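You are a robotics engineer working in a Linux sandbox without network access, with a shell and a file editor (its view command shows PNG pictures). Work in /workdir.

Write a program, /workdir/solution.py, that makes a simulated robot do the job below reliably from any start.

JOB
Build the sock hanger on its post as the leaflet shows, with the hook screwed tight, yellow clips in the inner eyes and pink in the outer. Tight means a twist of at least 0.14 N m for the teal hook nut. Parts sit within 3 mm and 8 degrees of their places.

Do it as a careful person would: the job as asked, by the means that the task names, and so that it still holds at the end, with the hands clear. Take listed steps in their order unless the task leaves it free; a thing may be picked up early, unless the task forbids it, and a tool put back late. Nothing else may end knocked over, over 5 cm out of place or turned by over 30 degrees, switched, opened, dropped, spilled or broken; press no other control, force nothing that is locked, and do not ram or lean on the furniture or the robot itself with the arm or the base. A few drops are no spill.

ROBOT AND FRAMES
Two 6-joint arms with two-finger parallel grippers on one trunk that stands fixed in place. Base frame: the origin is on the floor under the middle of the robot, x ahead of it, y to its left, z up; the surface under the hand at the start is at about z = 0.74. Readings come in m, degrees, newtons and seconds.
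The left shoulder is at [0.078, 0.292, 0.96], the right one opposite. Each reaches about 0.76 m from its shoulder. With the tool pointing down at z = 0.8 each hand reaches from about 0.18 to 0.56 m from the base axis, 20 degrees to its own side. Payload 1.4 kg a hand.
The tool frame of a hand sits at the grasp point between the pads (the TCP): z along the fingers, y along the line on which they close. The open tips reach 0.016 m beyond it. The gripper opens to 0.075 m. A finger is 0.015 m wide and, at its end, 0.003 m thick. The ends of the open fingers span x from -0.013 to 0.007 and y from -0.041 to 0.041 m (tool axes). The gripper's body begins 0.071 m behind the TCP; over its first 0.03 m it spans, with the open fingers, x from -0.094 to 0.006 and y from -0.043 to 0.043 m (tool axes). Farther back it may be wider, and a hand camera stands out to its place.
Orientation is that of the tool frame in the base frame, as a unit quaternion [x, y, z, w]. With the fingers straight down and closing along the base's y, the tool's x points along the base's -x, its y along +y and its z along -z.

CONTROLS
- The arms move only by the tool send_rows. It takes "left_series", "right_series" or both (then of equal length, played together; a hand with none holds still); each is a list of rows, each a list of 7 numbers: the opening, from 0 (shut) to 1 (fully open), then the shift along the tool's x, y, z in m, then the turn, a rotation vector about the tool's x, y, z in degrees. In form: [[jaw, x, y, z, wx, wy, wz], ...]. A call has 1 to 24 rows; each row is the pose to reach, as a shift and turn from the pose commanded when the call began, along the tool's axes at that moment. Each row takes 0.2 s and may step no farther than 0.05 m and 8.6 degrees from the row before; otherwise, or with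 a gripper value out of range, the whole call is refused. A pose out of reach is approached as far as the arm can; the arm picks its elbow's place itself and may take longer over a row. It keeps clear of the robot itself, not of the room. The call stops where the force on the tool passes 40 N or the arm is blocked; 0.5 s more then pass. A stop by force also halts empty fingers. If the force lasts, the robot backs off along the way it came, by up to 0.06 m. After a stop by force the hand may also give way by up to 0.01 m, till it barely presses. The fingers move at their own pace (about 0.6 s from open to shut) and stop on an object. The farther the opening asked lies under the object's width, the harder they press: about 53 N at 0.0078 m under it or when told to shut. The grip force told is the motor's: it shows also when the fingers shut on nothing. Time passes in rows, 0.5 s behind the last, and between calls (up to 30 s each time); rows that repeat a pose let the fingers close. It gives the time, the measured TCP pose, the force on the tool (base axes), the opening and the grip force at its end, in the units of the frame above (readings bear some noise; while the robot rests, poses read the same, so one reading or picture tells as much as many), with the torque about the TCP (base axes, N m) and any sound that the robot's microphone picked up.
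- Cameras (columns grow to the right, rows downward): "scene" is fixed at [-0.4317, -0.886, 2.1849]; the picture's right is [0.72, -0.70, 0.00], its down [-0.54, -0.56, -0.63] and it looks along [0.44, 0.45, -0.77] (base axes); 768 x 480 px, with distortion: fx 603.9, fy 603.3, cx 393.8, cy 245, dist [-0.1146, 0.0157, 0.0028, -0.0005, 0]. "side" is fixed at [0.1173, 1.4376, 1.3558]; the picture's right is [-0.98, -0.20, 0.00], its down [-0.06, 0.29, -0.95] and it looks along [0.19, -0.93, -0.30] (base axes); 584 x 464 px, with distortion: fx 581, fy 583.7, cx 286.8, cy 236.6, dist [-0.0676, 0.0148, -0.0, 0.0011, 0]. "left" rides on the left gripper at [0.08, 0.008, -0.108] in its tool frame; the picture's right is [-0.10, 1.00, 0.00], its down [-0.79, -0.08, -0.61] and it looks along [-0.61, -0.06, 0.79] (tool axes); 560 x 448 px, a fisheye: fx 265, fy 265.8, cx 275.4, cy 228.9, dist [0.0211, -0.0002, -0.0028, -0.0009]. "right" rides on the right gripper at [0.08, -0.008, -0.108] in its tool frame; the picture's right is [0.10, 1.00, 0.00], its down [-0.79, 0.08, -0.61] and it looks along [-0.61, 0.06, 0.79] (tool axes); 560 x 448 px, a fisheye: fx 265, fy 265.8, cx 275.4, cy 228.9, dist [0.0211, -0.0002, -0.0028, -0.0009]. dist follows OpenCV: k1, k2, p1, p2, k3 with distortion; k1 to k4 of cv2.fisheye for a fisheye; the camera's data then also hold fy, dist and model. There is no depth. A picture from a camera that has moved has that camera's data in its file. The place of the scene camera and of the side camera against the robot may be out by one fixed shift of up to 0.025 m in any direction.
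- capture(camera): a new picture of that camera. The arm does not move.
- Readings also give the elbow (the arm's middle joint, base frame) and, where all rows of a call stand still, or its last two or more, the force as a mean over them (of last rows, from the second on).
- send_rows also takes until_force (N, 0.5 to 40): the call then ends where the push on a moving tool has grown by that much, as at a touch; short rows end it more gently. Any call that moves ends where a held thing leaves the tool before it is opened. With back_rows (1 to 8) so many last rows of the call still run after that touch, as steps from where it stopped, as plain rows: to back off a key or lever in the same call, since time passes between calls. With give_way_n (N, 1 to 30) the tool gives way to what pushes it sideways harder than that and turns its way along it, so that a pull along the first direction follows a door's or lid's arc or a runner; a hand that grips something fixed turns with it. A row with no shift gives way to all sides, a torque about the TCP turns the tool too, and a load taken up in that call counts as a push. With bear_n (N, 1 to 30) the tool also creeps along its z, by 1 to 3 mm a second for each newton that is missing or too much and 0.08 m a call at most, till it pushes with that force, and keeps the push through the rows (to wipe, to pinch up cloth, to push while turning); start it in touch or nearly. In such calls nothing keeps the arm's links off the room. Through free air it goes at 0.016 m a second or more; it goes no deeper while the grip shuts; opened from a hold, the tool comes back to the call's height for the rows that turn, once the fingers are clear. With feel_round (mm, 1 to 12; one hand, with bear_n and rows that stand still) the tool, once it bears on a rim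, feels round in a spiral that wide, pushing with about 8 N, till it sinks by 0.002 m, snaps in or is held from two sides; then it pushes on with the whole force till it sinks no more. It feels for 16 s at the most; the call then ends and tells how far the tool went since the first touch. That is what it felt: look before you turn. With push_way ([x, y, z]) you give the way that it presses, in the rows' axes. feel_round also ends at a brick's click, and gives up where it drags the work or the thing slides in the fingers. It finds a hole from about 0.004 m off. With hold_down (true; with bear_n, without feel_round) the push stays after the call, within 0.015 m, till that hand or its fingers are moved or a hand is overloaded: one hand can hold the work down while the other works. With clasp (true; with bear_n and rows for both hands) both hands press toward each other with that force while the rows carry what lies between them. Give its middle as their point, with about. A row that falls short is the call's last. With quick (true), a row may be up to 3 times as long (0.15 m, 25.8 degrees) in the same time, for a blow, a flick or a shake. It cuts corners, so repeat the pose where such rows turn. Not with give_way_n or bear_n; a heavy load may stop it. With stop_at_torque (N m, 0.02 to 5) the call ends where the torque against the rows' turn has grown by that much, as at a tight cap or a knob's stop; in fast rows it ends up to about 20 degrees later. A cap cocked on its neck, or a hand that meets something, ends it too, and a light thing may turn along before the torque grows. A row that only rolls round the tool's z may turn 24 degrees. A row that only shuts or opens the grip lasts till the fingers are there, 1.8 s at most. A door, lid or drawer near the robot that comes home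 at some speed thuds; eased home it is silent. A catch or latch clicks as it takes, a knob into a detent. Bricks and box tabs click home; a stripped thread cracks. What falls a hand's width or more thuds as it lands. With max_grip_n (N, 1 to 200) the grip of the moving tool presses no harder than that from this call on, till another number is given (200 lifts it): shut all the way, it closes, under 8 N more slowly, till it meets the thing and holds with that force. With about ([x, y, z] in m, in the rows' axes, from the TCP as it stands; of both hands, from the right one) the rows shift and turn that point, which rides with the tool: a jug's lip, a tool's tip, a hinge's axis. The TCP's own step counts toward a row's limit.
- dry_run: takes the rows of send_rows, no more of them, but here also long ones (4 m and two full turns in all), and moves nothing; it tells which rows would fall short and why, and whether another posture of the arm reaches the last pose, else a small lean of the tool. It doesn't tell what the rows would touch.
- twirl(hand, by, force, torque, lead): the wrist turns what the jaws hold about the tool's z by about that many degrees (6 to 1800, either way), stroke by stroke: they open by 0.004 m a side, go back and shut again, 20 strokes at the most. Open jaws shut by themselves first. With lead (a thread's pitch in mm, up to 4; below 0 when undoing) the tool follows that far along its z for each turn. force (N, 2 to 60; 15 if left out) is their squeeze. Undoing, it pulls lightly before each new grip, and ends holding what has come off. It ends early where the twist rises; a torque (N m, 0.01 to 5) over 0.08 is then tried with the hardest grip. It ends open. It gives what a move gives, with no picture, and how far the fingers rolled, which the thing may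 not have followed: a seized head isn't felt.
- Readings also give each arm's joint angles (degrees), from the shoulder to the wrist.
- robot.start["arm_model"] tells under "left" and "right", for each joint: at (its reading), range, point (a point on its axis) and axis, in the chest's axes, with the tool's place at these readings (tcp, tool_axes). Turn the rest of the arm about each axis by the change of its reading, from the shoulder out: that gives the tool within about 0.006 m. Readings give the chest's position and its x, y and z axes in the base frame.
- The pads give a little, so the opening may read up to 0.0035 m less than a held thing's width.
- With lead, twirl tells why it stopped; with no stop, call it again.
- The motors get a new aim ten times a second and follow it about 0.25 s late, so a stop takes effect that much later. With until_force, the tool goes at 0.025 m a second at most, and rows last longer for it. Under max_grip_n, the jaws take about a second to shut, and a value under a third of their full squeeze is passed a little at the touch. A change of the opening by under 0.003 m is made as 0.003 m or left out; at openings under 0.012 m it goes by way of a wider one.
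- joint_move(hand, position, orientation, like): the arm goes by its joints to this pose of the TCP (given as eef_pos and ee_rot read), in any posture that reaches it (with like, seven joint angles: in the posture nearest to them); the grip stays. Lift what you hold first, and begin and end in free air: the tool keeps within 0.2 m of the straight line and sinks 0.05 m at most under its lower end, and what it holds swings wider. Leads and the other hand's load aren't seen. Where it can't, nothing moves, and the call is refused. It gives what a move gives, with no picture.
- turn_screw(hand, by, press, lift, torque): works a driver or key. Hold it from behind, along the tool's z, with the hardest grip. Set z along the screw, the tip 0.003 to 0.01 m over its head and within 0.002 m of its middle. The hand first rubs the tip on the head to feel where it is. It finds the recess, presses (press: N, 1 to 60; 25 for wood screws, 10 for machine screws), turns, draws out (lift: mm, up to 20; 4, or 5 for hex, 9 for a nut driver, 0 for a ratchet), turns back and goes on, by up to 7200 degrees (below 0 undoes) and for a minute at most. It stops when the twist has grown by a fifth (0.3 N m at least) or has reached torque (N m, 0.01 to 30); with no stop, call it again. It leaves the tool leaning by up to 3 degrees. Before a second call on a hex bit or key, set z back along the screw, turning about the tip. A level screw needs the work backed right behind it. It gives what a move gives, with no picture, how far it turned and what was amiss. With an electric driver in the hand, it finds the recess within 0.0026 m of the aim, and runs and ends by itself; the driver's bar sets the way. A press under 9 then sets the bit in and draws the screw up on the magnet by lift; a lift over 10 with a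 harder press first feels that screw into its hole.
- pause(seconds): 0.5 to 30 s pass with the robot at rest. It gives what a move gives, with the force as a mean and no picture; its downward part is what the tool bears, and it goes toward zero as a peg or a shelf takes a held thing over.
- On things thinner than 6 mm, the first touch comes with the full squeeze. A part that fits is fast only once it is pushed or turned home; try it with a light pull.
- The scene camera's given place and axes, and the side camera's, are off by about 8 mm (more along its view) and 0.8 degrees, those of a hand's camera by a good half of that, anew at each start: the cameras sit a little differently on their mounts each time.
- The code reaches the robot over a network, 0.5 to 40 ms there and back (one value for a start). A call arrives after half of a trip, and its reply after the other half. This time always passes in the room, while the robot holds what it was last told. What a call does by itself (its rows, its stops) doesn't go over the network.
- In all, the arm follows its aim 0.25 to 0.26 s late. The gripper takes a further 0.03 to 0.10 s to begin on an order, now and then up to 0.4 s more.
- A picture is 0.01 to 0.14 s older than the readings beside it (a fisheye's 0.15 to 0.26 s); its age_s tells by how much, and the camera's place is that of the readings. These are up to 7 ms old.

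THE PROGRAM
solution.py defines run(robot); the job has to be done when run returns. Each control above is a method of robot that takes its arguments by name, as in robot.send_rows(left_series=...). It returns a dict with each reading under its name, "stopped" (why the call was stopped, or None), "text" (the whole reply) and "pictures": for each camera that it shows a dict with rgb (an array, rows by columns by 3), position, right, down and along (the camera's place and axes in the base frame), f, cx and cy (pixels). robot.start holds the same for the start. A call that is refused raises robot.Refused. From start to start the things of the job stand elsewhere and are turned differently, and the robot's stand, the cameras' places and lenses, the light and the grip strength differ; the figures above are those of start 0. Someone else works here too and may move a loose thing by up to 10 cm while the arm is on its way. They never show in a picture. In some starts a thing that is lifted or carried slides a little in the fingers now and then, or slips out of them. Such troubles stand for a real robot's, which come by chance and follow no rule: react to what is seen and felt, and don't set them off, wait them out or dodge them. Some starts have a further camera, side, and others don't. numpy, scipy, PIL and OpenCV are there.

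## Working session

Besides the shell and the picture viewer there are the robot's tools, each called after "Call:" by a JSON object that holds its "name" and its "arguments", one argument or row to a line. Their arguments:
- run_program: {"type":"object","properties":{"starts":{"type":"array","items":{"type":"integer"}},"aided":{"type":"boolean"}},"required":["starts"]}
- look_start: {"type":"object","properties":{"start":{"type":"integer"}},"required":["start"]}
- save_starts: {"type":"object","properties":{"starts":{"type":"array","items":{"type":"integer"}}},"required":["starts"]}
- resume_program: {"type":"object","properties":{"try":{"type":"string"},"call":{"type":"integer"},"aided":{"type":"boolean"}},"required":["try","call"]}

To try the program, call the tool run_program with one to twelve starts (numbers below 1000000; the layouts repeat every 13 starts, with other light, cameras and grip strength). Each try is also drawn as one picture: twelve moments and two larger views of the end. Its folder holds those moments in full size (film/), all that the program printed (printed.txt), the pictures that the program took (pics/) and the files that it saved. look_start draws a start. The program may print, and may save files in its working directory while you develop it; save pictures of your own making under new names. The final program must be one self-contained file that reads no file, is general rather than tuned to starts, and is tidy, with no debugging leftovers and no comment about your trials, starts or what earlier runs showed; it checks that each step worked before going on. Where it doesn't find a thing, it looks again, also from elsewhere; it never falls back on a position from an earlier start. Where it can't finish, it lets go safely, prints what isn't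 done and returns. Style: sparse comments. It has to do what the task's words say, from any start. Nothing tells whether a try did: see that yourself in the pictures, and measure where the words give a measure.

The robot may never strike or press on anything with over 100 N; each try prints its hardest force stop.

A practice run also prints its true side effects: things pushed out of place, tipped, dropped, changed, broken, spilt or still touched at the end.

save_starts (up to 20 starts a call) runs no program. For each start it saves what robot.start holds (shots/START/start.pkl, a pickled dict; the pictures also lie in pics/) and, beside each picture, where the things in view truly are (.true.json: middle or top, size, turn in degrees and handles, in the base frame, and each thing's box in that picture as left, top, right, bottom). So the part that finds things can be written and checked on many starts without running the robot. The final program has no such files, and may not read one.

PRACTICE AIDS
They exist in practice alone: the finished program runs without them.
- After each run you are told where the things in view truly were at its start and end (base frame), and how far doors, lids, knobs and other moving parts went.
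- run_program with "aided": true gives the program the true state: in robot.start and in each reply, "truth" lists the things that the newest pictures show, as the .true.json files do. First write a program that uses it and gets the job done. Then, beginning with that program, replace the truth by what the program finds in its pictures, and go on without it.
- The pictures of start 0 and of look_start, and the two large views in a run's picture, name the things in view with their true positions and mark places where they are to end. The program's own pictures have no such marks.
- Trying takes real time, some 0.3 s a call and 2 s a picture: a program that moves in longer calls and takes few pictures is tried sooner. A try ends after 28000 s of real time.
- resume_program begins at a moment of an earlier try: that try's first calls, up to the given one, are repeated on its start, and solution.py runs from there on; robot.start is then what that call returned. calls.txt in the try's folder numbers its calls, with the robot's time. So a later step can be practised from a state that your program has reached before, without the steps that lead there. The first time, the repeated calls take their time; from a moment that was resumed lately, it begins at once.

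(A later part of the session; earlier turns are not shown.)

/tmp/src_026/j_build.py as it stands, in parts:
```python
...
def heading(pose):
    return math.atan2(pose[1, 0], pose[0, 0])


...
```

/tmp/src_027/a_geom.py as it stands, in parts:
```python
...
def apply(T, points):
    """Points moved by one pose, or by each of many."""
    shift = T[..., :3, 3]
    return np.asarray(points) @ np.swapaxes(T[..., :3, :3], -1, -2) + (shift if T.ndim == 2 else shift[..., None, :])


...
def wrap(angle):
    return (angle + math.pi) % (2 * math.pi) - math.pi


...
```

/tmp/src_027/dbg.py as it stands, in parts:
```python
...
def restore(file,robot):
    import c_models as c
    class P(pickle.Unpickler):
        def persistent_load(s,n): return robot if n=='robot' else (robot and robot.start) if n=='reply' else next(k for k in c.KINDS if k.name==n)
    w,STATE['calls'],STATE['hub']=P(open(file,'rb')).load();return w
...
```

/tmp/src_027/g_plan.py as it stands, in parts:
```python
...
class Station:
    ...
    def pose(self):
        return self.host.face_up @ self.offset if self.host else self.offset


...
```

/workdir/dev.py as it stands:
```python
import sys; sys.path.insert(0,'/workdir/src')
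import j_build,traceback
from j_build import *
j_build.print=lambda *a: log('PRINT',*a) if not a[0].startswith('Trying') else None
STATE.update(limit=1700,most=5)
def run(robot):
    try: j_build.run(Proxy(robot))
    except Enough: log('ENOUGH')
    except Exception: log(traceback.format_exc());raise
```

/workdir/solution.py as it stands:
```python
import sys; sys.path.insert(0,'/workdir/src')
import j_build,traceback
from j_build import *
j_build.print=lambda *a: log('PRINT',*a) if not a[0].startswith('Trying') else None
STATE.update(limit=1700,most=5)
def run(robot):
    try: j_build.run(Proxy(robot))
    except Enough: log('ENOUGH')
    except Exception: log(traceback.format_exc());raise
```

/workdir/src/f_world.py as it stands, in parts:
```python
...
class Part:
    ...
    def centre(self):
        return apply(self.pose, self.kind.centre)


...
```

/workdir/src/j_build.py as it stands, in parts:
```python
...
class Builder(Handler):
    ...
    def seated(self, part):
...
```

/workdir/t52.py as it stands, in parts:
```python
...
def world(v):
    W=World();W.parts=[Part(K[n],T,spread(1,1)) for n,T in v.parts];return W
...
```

```bash
cd /workdir; sed -i 's/limit=1700,most=5/limit=2600,most=10/' dev.py; cp dev.py solution.py; cp -r src /tmp/src_029; cat rl.sh; df -h . | tail -1; nproc
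```

```text
#!/bin/bash
# rl.sh RUNDIR [exclude] : compact log
grep -v -E " (FOUND|CHECKP${2:+|$2})" runs/$1*/log.txt -h | sed -E 's/^ *[0-9]+ //; s/ t[0-9]+ / /; s/ +/ /g; s/\. / /g; s/\.\]/]/g; s/\[ /[/g; s/ \]/]/g; s/ x\[[^]]*\]//g; s/-0 /0 /g; s/hanger //; s/(yellow|pink) clip/\1/; s/confirm/cf/; s/mine-true/m-t/; s/\.0 tilt/ tilt/' | cut -c1-130
/dev/vda        252G   11G   71G  14% /
2
```

Call:
{"name": "run_program", "arguments": {
  "starts": [169,179,180,181],
  "aided": true
}}

```text
start 169: the program ran to its end; ended at 908 s after 597 calls; force stops 0; side effects: none; picture: runs/030_start169/film.png
truly, at the start (base frame, m): teal hanger arm middle [0.35, 0.21, 0.764], turned 0.0 degrees; yellow sock clip middle [0.33, -0.365, 0.794], turned -90.0 degrees; pink sock clip middle [0.33, -0.419, 0.794], turned -90.0 degrees; teal hanger arm middle [0.35, 0.153, 0.764], turned 0.0 degrees; yellow sock clip middle [0.33, -0.473, 0.794], turned -90.0 degrees; pink sock clip middle [0.33, -0.527, 0.794], turned -90.0 degrees; teal hanger arm middle [0.35, 0.096, 0.764], turned 0.0 degrees; yellow sock clip middle [0.44, -0.419, 0.794], turned -90.0 degrees; pink sock clip middle [0.44, -0.365, 0.794], turned -90.0 degrees; teal hanger arm middle [0.35, 0.039, 0.764], turned 0.0 degrees; yellow sock clip middle [0.44, -0.527, 0.794], turned -90.0 degrees; pink sock clip middle [0.44, -0.473, 0.794], turned -90.0 degrees; white clamp disc middle [0.49, 0.075, 0.761], turned -90.0 degrees; teal hook nut middle [0.466, 0.224, 0.759], turned 94.0 degrees; hanger hub middle [0.425, -0.16, 0.82], turned -90.0 degrees; brown work board middle [0.405, -0.16, 0.778], turned -90.0 degrees
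truly, at the end (base frame, m): teal hanger arm middle [0.367, -0.215, 0.822], turned -136.0 degrees; yellow sock clip middle [0.374, -0.105, 0.804], turned 15.0 degrees; pink sock clip middle [0.328, -0.253, 0.804], turned 29.0 degrees; teal hanger arm middle [0.483, -0.106, 0.822], turned 43.0 degrees; yellow sock clip middle [0.479, -0.109, 0.804], turned -80.0 degrees; pink sock clip middle [0.519, -0.257, 0.804], turned 145.0 degrees; teal hanger arm middle [0.48, -0.218, 0.822], turned -46.0 degrees; yellow sock clip middle [0.477, -0.215, 0.804], turned 24.0 degrees; pink sock clip middle [0.524, -0.068, 0.804], turned -66.0 degrees; teal hanger arm middle [0.371, -0.101, 0.822], turned 133.0 degrees; yellow sock clip middle [0.371, -0.211, 0.804], turned 102.0 degrees; pink sock clip middle [0.334, -0.061, 0.804], turned 140.0 degrees; white clamp disc middle [0.425, -0.16, 0.831], turned -89.0 degrees; teal hook nut middle [0.425, -0.16, 0.875], turned 130.0 degrees; yellow duster middle [0.42, -0.907, 0.979], its own corners [[0.413, -0.806, 0.892], [0.407, -1.0, 0.898], [0.438, -0.996, 0.898], [0.422, -0.807, 0.905]], 8% lying open; hanger hub middle [0.425, -0.16, 0.82], turned -92.0 degrees
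truly, parts that move: teal gift box left lid wing turns from 90 (shut) to 0 (open) degrees: 0 at the start, 0 to 0 on the way, 0 at the end; teal gift box lid turns from 90 (shut) to 0 (open) degrees: -0 at the start, -0 to -0 on the way, -0 at the end

start 179: the program ran to its end; ended at 918 s after 600 calls; force stops 1, the hardest at 40 N; side effects: none; picture: runs/030_start179/film.png
truly, at the start (base frame, m): teal hanger arm middle [0.35, 0.11, 0.764], turned 0.0 degrees; yellow sock clip middle [0.33, -0.465, 0.794], turned -90.0 degrees; pink sock clip middle [0.33, -0.519, 0.794], turned -90.0 degrees; teal hanger arm middle [0.35, 0.053, 0.764], turned 0.0 degrees; yellow sock clip middle [0.33, -0.573, 0.794], turned -90.0 degrees; pink sock clip middle [0.33, -0.627, 0.794], turned -90.0 degrees; teal hanger arm middle [0.35, -0.004, 0.764], turned 0.0 degrees; yellow sock clip middle [0.44, -0.519, 0.794], turned -90.0 degrees; pink sock clip middle [0.44, -0.465, 0.794], turned -90.0 degrees; teal hanger arm middle [0.35, -0.061, 0.764], turned 0.0 degrees; yellow sock clip middle [0.44, -0.627, 0.794], turned -90.0 degrees; pink sock clip middle [0.44, -0.573, 0.794], turned -90.0 degrees; white clamp disc middle [0.49, -0.025, 0.761], turned -90.0 degrees; teal hook nut middle [0.375, 0.162, 0.754], turned -31.0 degrees; hanger hub middle [0.425, -0.26, 0.82], turned -90.0 degrees; brown work board middle [0.405, -0.26, 0.778], turned -90.0 degrees
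truly, at the end (base frame, m): teal hanger arm middle [0.481, -0.317, 0.822], turned -44.0 degrees; yellow sock clip middle [0.478, -0.208, 0.804], turned 107.0 degrees; pink sock clip middle [0.33, -0.164, 0.804], turned -78.0 degrees; teal hanger arm middle [0.368, -0.316, 0.822], turned -135.0 degrees; yellow sock clip middle [0.478, -0.314, 0.804], turned 111.0 degrees; pink sock clip middle [0.52, -0.355, 0.804], turned 94.0 degrees; teal hanger arm middle [0.482, -0.204, 0.822], turned 45.0 degrees; yellow sock clip middle [0.371, -0.312, 0.804], turned -75.0 degrees; pink sock clip middle [0.329, -0.354, 0.804], turned 98.0 degrees; teal hanger arm middle [0.369, -0.203, 0.822], turned 135.0 degrees; yellow sock clip middle [0.373, -0.207, 0.804], turned 110.0 degrees; pink sock clip middle [0.521, -0.165, 0.804], turned -44.0 degrees; white clamp disc middle [0.424, -0.26, 0.831], turned -167.0 degrees; teal hook nut middle [0.425, -0.26, 0.875], turned -20.0 degrees; hanger hub middle [0.425, -0.26, 0.82], turned -92.0 degrees; brown work board middle [0.405, -0.26, 0.778], turned -90.0 degrees

start 180: the program ran to its end; ended at 1190 s after 777 calls; force stops 0; side effects: none; picture: runs/030_start180/film.png
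truly, at the start (base frame, m): teal hanger arm middle [0.4, 0.21, 0.764], turned 0.0 degrees; yellow sock clip middle [0.38, -0.365, 0.794], turned -90.0 degrees; pink sock clip middle [0.409, -0.419, 0.757], turned -107.0 degrees; teal hanger arm middle [0.4, 0.153, 0.764], turned 0.0 degrees; yellow sock clip middle [0.38, -0.473, 0.794], turned -90.0 degrees; pink sock clip middle [0.38, -0.527, 0.794], turned -90.0 degrees; teal hanger arm middle [0.4, 0.096, 0.764], turned 0.0 degrees; yellow sock clip middle [0.49, -0.419, 0.794], turned -90.0 degrees; pink sock clip middle [0.49, -0.365, 0.794], turned -90.0 degrees; teal hanger arm middle [0.4, 0.039, 0.764], turned 0.0 degrees; yellow sock clip middle [0.49, -0.527, 0.794], turned -90.0 degrees; pink sock clip middle [0.49, -0.473, 0.794], turned -90.0 degrees; white clamp disc middle [0.54, 0.075, 0.761], turned -90.0 degrees; teal hook nut middle [0.621, 0.208, 0.752], turned -13.0 degrees; hanger hub middle [0.475, -0.16, 0.82], turned -90.0 degrees; brown work board middle [0.455, -0.16, 0.778], turned -90.0 degrees
truly, at the end (base frame, m): teal hanger arm middle [0.421, -0.101, 0.822], turned 133.0 degrees; yellow sock clip middle [0.418, -0.209, 0.804], turned 150.0 degrees; pink sock clip middle [0.384, -0.061, 0.804], turned 137.0 degrees; teal hanger arm middle [0.415, -0.212, 0.822], turned -139.0 degrees; yellow sock clip middle [0.424, -0.105, 0.804], turned 136.0 degrees; pink sock clip middle [0.373, -0.248, 0.804], turned 110.0 degrees; teal hanger arm middle [0.535, -0.108, 0.822], turned 41.0 degrees; yellow sock clip middle [0.523, -0.218, 0.804], turned -71.0 degrees; pink sock clip middle [0.577, -0.072, 0.804], turned 10.0 degrees; teal hanger arm middle [0.526, -0.221, 0.822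], turned -51.0 degrees; yellow sock clip middle [0.531, -0.111, 0.804], turned -78.0 degrees; pink sock clip middle [0.561, -0.264, 0.804], turned -137.0 degrees; white clamp disc middle [0.475, -0.16, 0.831], turned -130.0 degrees; teal hook nut middle [0.475, -0.16, 0.875], turned 137.0 degrees; yellow duster middle [0.47, -0.907, 0.979], its own corners [[0.463, -0.807, 0.892], [0.456, -1.001, 0.898], [0.487, -0.996, 0.898], [0.471, -0.807, 0.905]], 8% lying open

start 181: the program ran to its end; ended at 1158 s after 759 calls; force stops 0; side effects: none; picture: runs/030_start181/film.png
truly, at the start (base frame, m): teal hanger arm middle [0.45, 0.21, 0.764], turned 0.0 degrees; yellow sock clip middle [0.43, -0.365, 0.794], turned -90.0 degrees; pink sock clip middle [0.43, -0.419, 0.794], turned -90.0 degrees; teal hanger arm middle [0.45, 0.153, 0.764], turned 0.0 degrees; yellow sock clip middle [0.43, -0.473, 0.794], turned -90.0 degrees; pink sock clip middle [0.43, -0.527, 0.794], turned -90.0 degrees; teal hanger arm middle [0.45, 0.096, 0.764], turned 0.0 degrees; yellow sock clip middle [0.54, -0.419, 0.794], turned -90.0 degrees; pink sock clip middle [0.54, -0.365, 0.794], turned -90.0 degrees; teal hanger arm middle [0.45, 0.039, 0.764], turned 0.0 degrees; yellow sock clip middle [0.54, -0.527, 0.794], turned -90.0 degrees; pink sock clip middle [0.54, -0.473, 0.794], turned -90.0 degrees; white clamp disc middle [0.59, 0.075, 0.761], turned -90.0 degrees; teal hook nut middle [0.59, 0.268, 0.756], turned 129.0 degrees; hanger hub middle [0.525, -0.16, 0.82], turned -90.0 degrees; brown work board middle [0.505, -0.16, 0.778], turned -90.0 degrees
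truly, at the end (base frame, m): teal hanger arm middle [0.471, -0.102, 0.822], turned 133.0 degrees; yellow sock clip middle [0.474, -0.105, 0.804], turned 138.0 degrees; pink sock clip middle [0.43, -0.257, 0.804], turned -46.0 degrees; teal hanger arm middle [0.468, -0.217, 0.822], turned -134.0 degrees; yellow sock clip middle [0.472, -0.214, 0.804], turned 112.0 degrees; pink sock clip middle [0.433, -0.061, 0.804], turned -43.0 degrees; teal hanger arm middle [0.582, -0.105, 0.822], turned 44.0 degrees; yellow sock clip middle [0.577, -0.215, 0.804], turned -73.0 degrees; pink sock clip middle [0.622, -0.067, 0.804], turned 20.0 degrees; teal hanger arm middle [0.58, -0.218, 0.822], turned -46.0 degrees; yellow sock clip middle [0.579, -0.109, 0.804], turned -20.0 degrees; pink sock clip middle [0.618, -0.257, 0.804], turned -49.0 degrees; white clamp disc middle [0.525, -0.161, 0.831], turned -128.0 degrees; teal hook nut middle [0.525, -0.16, 0.875], turned -34.0 degrees
```

```bash
cd /workdir; for r in 169 179 180 181; do echo == $r; grep -E "MISHAP|SLID|BOARD MOVED|STOPPED|STUCK|PRESSING|PRINT|SOUND" runs/030_start$r/log.txt | cut -c1-170; tail -1 runs/030_start$r/log.txt | cut -c1-100; done
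```

```text
== 169
 711 c186 t276 BOARD MOVED [ 0.  0. -2.] 0.0
 719 c188 t277 BOARD MOVED [0. 0. 2.] 0.0
1793 c375 t604 BOARD MOVED [ 0.  0. -2.] 0.0
1804 c376 t605 BOARD MOVED [0. 0. 2.] 0.0
2725 c597 t908 PRINT The sock hanger is built.
2725 c597 t908 PRINT The sock hanger is built.
== 179
1519 c312 t516 STOPPED stopped in row 9 (right hand): the force on the tool passed its limit at 40 N (the readings are from after the stop); the commanded pose is now the
1844 c386 t613 BOARD MOVED [ 0.  0. -2.] 0.0
1854 c387 t614 BOARD MOVED [0. 0. 2.] 0.0
2562 c556 t846 SLID [ 0.9 -0.2 -0.8  0.6  0.4  0.1] [np.float64(6.0), np.float64(3.7)]
2567 c558 t848 SLID [ 0.9 -0.2 -1.7  0.2 -3.1  0. ] [np.float64(7.1), np.float64(9.9), np.float64(5.7)]
2575 c561 t850 SLID [-1.8  0.4  2.4 -0.8  2.7 -0.2] [np.float64(5.5), np.float64(2.8)]
2745 c600 t918 PRINT The sock hanger is built.
2745 c600 t918 PRINT The sock hanger is built.
== 180
 790 c208 t312 MISHAP the hand was held up
1140 c305 t466 MISHAP the hook nut is not where it was
1172 c315 t487 MISHAP the hook nut is not where it was
3374 c777 t1190 PRINT Not done: 1 hanger arm(s) not in place; 1 yellow clip(s) not in place; 1 pink clip(s) not in place.
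3374 c777 t1190 PRINT Not done: 1 hanger arm(s) not in place; 1 yellow clip(s) not in place; 1 pink 
== 181
 662 c162 t265 BOARD MOVED [ 0.  0. -2.] 0.0
 671 c164 t266 BOARD MOVED [0. 0. 2.] 0.0
 740 c184 t295 SLID [ 3.5  0.1  4.4 -0.2 -1.9  0.2] [np.float64(10.6), np.float64(10.5), np.float64(15.7)]
 761 c191 t301 SLID [-3.5 -0.1 -4.4  0.2  1.9 -0.2] [np.float64(10.7), np.float64(9.4), np.float64(12.9), np.float64(18.7)]
 771 c194 t304 SLID [ 2.8 -0.2  5.3  0.1 -2.4 -0.1] [np.float64(12.3), np.float64(11.0)]
 776 c196 t306 SLID [ 0.5  0.1 -0.4 -0.1  0.6  0.1] [np.float64(10.3), np.float64(11.7), np.float64(9.2), np.float64(17.4)]
 791 c201 t311 SLID [-3.3  0.1 -4.9 -0.   1.7  0. ] [np.float64(11.2), np.float64(7.5), np.float64(12.9), np.float64(32.8)]
1415 c334 t538 BOARD MOVED [0. 0. 2.] 0.0
1447 c336 t544 BOARD MOVED [ 0.  0. -2.] 0.0
2714 c601 t929 SLID [ 0.7  0.2  3.9 -0.8 -3.8  0.6] [np.float64(11.0), np.float64(10.9)]
2726 c602 t932 MISHAP the pink clip did not go in
2750 c606 t940 SLID [-0.7 -0.2 -3.9  0.8  3.8 -0.6] [np.float64(5.6), np.float64(1.9)]
2846 c629 t965 BOARD MOVED [ 0.  0. -2.] 0.0
2848 c630 t965 line 46 [ 5.3 -3.3  9.6] [ 0.3 -0.2] PRESSING
2859 c631 t967 BOARD MOVED [0. 0. 2.] 0.0
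3050 c681 t1038 SLID [ 1.1  0.   3.6 -0.3 -3.5  0.2] [np.float64(9.3), np.float64(7.5), np.float64(14.1)]
3050 c681 t1038 MISHAP the pink clip did not go in
3072 c684 t1045 SLID [-1.1 -0.  -3.6  0.3  3.5 -0.2] [np.float64(6.5), np.float64(1.8)]
3360 c759 t1158 PRINT The sock hanger is built.
3360 c759 t1158 PRINT The sock hanger is built.
```

View /workdir/runs/030_start180/film.png

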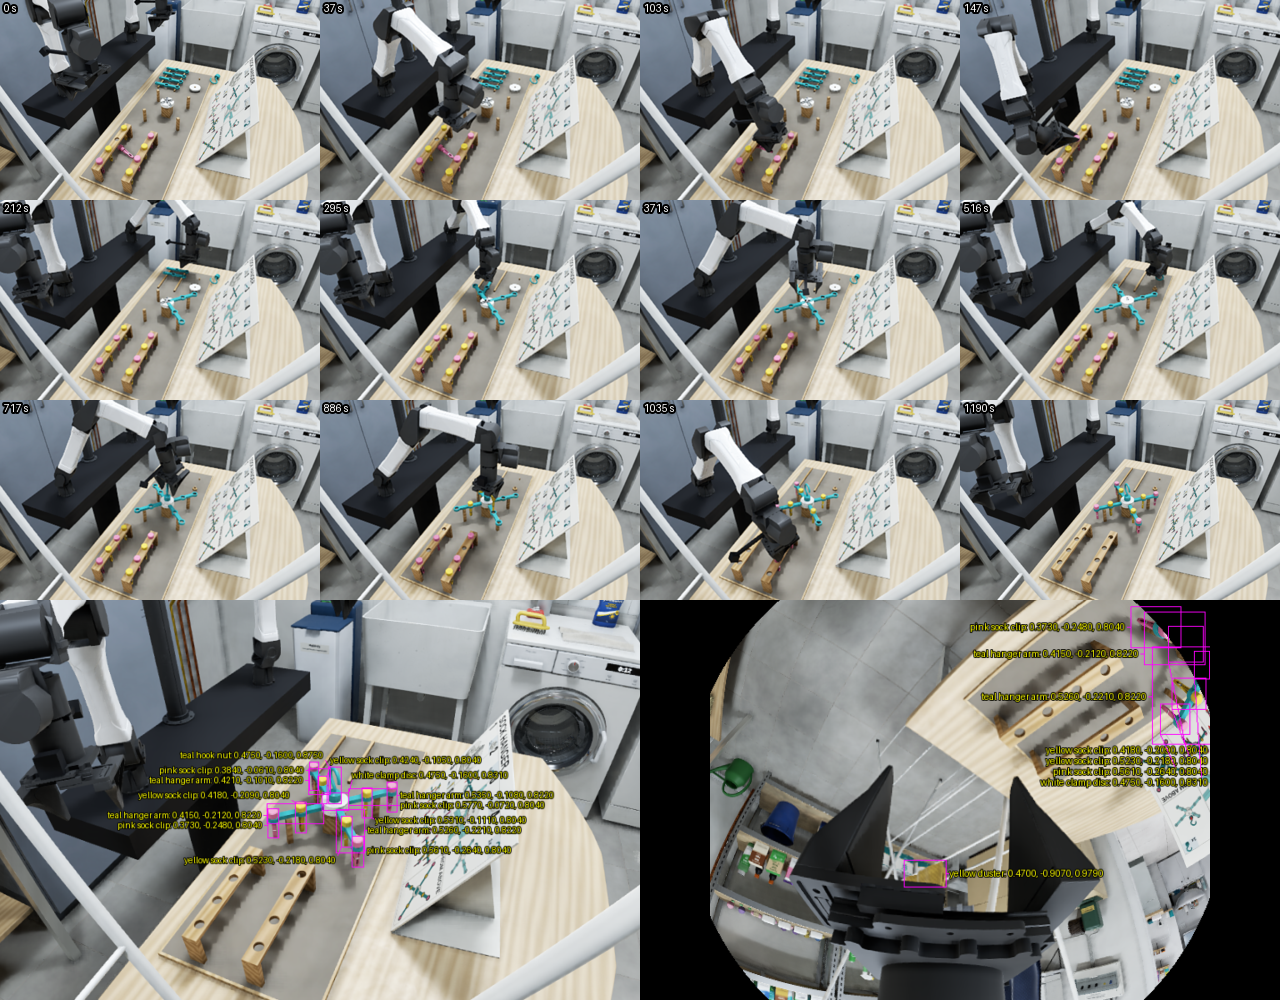

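```bash
cd /workdir; cat > t73.py <<'EOF'
import sys,glob,os; sys.path.insert(0,'/workdir/src')
from j_build import *
for run in sys.argv[1:]:
    print('==',run); last=None
    for f in sorted(glob.glob(f'runs/{run}/cp/*.pkl'),key=lambda f:int(os.path.basename(f)[:-4])):
        w=restore(f,None)
        arms=[p for p in w.world.of(ARM) if abs(p.centre[2]-.822)<.004]
        out={}
        for p in arms:
            k=np.argmin(abs(wrap(SLOTS-heading(p.pose))))
            mid=apply(p.pose,[.06,0,0]); out[k]=(wrap(heading(p.pose)-SLOTS[k])/DEG, wrap(math.atan2(p.pose[1,3],p.pose[0,3])-SLOTS[k])*20.1)
        s=' | '.join('%5.1f (%4.1f)'%out[k] if k in out else '     -      ' for k in range(4))
        v=np.array([out.get(k,(0,0))[0] for k in range(4)])
        if len(out)==4 and (last is None or abs(v-last).max()>.35):
            print('%4s'%os.path.basename(f)[:-4],s,'tight' if w.tight else '',sum(w.seated(p) for p in w.world.parts)); last=v
    print(' end',s)
EOF
python3 t73.py 030_start169 030_start179 030_start180 030_start181 028_start159 028_start163 028_start164; ls runs | tail -30 | tr '\n' ' '
```

```text
== 030_start169
 155   0.0 (-0.7) |   0.7 (-0.4) |  -0.1 ( 0.2) |  -0.0 ( 0.3)  4
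 377  -1.5 (-1.4) |  -0.5 (-1.2) |  -2.3 (-0.9) |  -1.5 (-0.9) tight 7
 409  -1.5 (-1.4) |   0.1 (-0.8) |  -2.3 (-0.9) |  -1.5 (-0.9) tight 8
 437  -1.5 (-1.4) |   0.1 (-0.8) |  -1.8 ( 0.1) |  -1.5 (-0.9) tight 9
 519  -1.1 (-0.6) |  -0.1 (-0.5) |  -1.2 (-0.3) |  -1.5 (-0.9) tight 12
 575  -1.7 (-0.6) |  -0.1 (-0.5) |  -1.2 (-0.3) |  -1.3 (-0.6) tight 14
 end  -1.7 (-0.6) |  -0.1 (-0.5) |  -1.2 (-0.3) |  -1.3 (-0.6)
== 030_start179
 149   0.4 ( 0.2) |   0.3 ( 0.2) |   0.2 ( 0.0) |  -0.0 (-0.3)  4
 175   0.7 ( 0.0) |   0.5 ( 0.2) |   0.4 (-0.4) |   0.0 (-0.0)  5
 358  -0.0 (-1.0) |  -0.1 (-0.7) |  -0.6 (-1.3) |  -0.8 (-1.1) tight 7
 416  -0.0 (-1.0) |   1.6 (-0.9) |  -0.6 (-1.3) |  -1.0 (-0.9) tight 9
 446  -0.0 (-1.0) |   1.6 (-0.9) |   0.3 (-0.4) |  -1.0 (-0.9) tight 10
 484  -0.0 (-1.0) |   1.6 (-0.9) |   0.3 (-0.4) |  -0.6 (-0.5) tight 11
 507  -0.0 (-1.0) |   1.6 (-0.9) |  -0.4 (-0.6) |  -0.6 (-0.5) tight 12
 544  -0.0 (-1.0) |   0.7 (-0.3) |  -0.4 (-0.6) |  -0.6 (-0.5) tight 13
 end   0.1 (-0.7) |   0.7 (-0.3) |  -0.4 (-0.6) |  -0.6 (-0.5)
== 030_start180
 238   0.4 (-0.5) |   0.3 (-0.3) |   0.4 ( 0.8) |   0.1 (-0.3)  4
 500  -4.2 (-1.4) |  -5.3 (-0.9) |  -2.6 (-1.2) |  -4.2 (-1.1) tight 7
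 end  -4.3 (-0.8) |  -5.2 (-1.5) |  -2.3 (-0.6) |  -4.2 (-0.9)
== 030_start181
 166   0.2 (-0.1) |   0.3 (-0.7) |  -0.2 (-0.2) |   0.1 (-0.5)  4
 422  -1.7 (-0.8) |  -1.9 (-0.9) |  -2.9 (-1.6) |   0.0 (-1.0) tight 7
 446  -1.7 (-0.8) |  -1.9 (-0.9) |  -2.6 (-0.9) |   0.0 (-1.0) tight 8
 473  -1.7 (-0.8) |  -1.0 (-1.4) |  -2.6 (-0.9) |   0.0 (-1.0) tight 9
 531  -1.9 (-0.4) |  -1.0 (-1.4) |  -2.6 (-0.9) |   0.4 (-1.2) tight 11
 557  -1.9 (-0.4) |  -1.0 (-1.4) |  -2.2 (-1.0) |   0.4 (-1.2) tight 12
 667  -0.8 (-1.3) |  -0.8 (-1.7) |  -2.2 (-1.0) |   0.4 (-1.2) tight 13
 end  -1.0 (-0.6) |  -0.8 (-1.7) |  -2.2 (-1.0) |   0.4 (-1.2)
== 028_start159
 449   0.4 (-0.5) |   0.6 ( 0.1) |   0.4 (-0.4) |   0.2 ( 0.2)  4
 682  -0.7 (-1.5) |  -0.3 (-0.9) |  -1.5 (-1.2) |  -0.4 (-1.0) tight 7
 705  -0.7 (-1.5) |  -0.3 (-0.9) |  -1.1 (-1.3) |  -0.4 (-1.0) tight 8
 729  -0.7 (-1.5) |   0.3 (-1.2) |  -1.1 (-1.3) |  -0.4 (-1.0) tight 9
 754  -0.3 (-1.2) |   0.3 (-1.2) |  -1.1 (-1.3) |  -0.4 (-1.0) tight 10
 814  -0.3 (-1.2) |   0.3 (-1.2) |  -0.9 (-0.7) |  -0.0 (-0.9) tight 12
 end  -0.6 (-0.4) |   0.6 (-0.9) |  -0.9 (-0.7) |  -0.0 (-0.9)
== 028_start163
 163   0.4 (-0.5) |   0.4 (-0.2) |  -0.4 ( 0.5) |   0.2 ( 0.2)  4
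 374  -0.9 (-1.1) |  -0.5 (-1.1) |  -2.1 (-1.5) |  -0.8 (-0.9) tight 7
 397  -0.9 (-1.1) |  -0.5 (-1.1) |  -1.5 (-0.9) |  -0.8 (-0.9) tight 8
 447  -0.0 (-1.5) |  -0.5 (-0.7) |  -1.5 (-0.9) |  -0.8 (-0.9) tight 10
 503  -0.0 (-1.5) |  -0.5 (-0.7) |  -1.8 (-0.8) |  -0.5 (-1.1) tight 12
 528  -0.0 (-1.5) |  -0.1 (-1.1) |  -1.8 (-0.8) |  -0.5 (-1.1) tight 13
 553  -0.9 (-0.2) |  -0.1 (-1.1) |  -1.8 (-0.8) |  -0.5 (-1.1) tight 14
 end  -0.9 (-0.2) |  -0.1 (-1.1) |  -1.8 (-0.8) |  -0.5 (-1.1)
== 028_start164
 360  -0.1 (-0.2) |  -0.1 (-0.6) |  -0.2 ( 0.8) |   0.1 (-0.0)  4
 391   0.2 ( 0.5) |   0.4 (-0.4) |  -0.2 ( 0.5) |   0.2 (-0.3)  5
 577  -1.2 (-0.7) |  -0.7 (-1.2) |  -1.1 (-1.3) |  -1.0 (-1.2) tight 7
 626  -1.2 (-0.7) |  -0.7 (-1.2) |   0.7 (-0.5) |  -1.0 (-1.2) tight 8
 655  -1.2 (-0.7) |   1.1 (-0.4) |   0.7 (-0.5) |  -1.0 (-1.2) tight 9
 683   0.4 (-0.7) |   1.1 (-0.4) |   0.7 (-0.5) |  -1.0 (-1.2) tight 10
 767   0.4 (-0.7) |   1.1 (-0.4) |   0.8 (-0.4) |   0.1 (-0.7) tight 12
 825  -0.1 ( 0.1) |   0.9 (-0.6) |   0.8 (-0.4) |   0.1 (-0.7) tight 14
 end  -0.1 ( 0.1) |   0.9 (-0.6) |   0.8 (-0.4) |   0.1 (-0.7)
018_start0 019_start0 020_start0 021_start0 022_start0 022_start10 022_start3 022_start7 023_start3 023_start4 023_start7 023_start9 024_start3 025_start3 026_start132 026_start135 026_start136 026_start138 027_start144 027_start145 027_start149 027_start154 028_start159 028_start163 028_start164 028_start168 030_start169 030_start179 030_start180 030_start181 
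```

```bash
cd /workdir; ls runs/030_start180; for r in 030_start180 030_start179 030_start169; do ./rl.sh $r | grep -E "twist|screw" | tail -14; echo; done
```

```text
calls.txt
cp
film
film.png
log.txt
moves.pkl
pics
printed.txt
replies.txt
solution.py
views
c426 twist -16 [3 -1 9] 0.03 0.9
c427 twist -76 [0 -2 5] 0.00 0.7
c435 twist 45 [3 3 7] 0.02 0.6
c436 twist -15 [1 -3 9] 0.04 0.6
c437 twist -75 [-1 -7 1] -0.04 0.6
c445 twist 45 [1 12 8] 0.03 0.5
c446 twist -15 [7 -1 9] 0.04 0.9
c447 twist -75 [2 -11 11] 0.06 0.7
c455 twist 45 [1 -7 7] 0.02 0.6
c456 twist -15 [-3 -5 15] 0.09 1.7
c457 twist -23 [-5 -8 24] 0.18 2.2
c458 twist -31 [-3 -9 23] 0.17 2.0
c459 twist -39 [-4 -5 30] 0.24 2.4
c460 twist -47 [-28 -17 41] 0.35 2.5

c273 twist -76 [1 -6 4] 0.00 0.6
c281 twist 44 [1 4 7] 0.03 0.5
c282 twist -16 [1 -3 7] 0.03 0.9
c283 twist -76 [0 -4 9] 0.05 0.6
c291 twist 44 [0 8 6] 0.02 0.6
c292 twist -16 [0 -3 10] 0.06 0.7
c293 twist -76 [3 -6 7] 0.03 0.4
c301 twist 44 [1 2 7] 0.03 0.8
c302 twist -16 [5 -9 4] 0.00 0.4
c303 twist -76 [6 -5 5] 0.01 0.4
c311 twist 44 [-3 7 10] 0.06 0.7
c314 twist -9 [-3 -4 18] 0.14 1.9
c315 twist -17 [1 -10 29] 0.25 2.1
c316 twist -25 [-3 -15 35] 0.31 2.5

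c306 twist 46 [-3 6 10] 0.05 0.7
c307 twist -14 [4 -7 6] 0.01 0.8
c308 twist -74 [-1 -8 4] -0.01 0.8
c309 twist -77 [0 -1 4] -0.01 0.5
c317 twist 43 [-2 7 8] 0.03 0.5
c318 twist -17 [-1 -1 9] 0.04 0.5
c319 twist -77 [-2 -1 4] -0.00 0.8
c327 twist 45 [-7 10 8] 0.03 0.7
c328 twist -15 [5 -10 21] 0.16 1.6
c329 twist -23 [-3 -12 21] 0.16 1.7
c330 twist -31 [12 7 23] 0.18 2.0
c331 twist -39 [10 1 28] 0.23 2.1
c332 twist -47 [4 0 35] 0.30 2.4
c333 twist -55 [1 -1 40] 0.35 2.9
```

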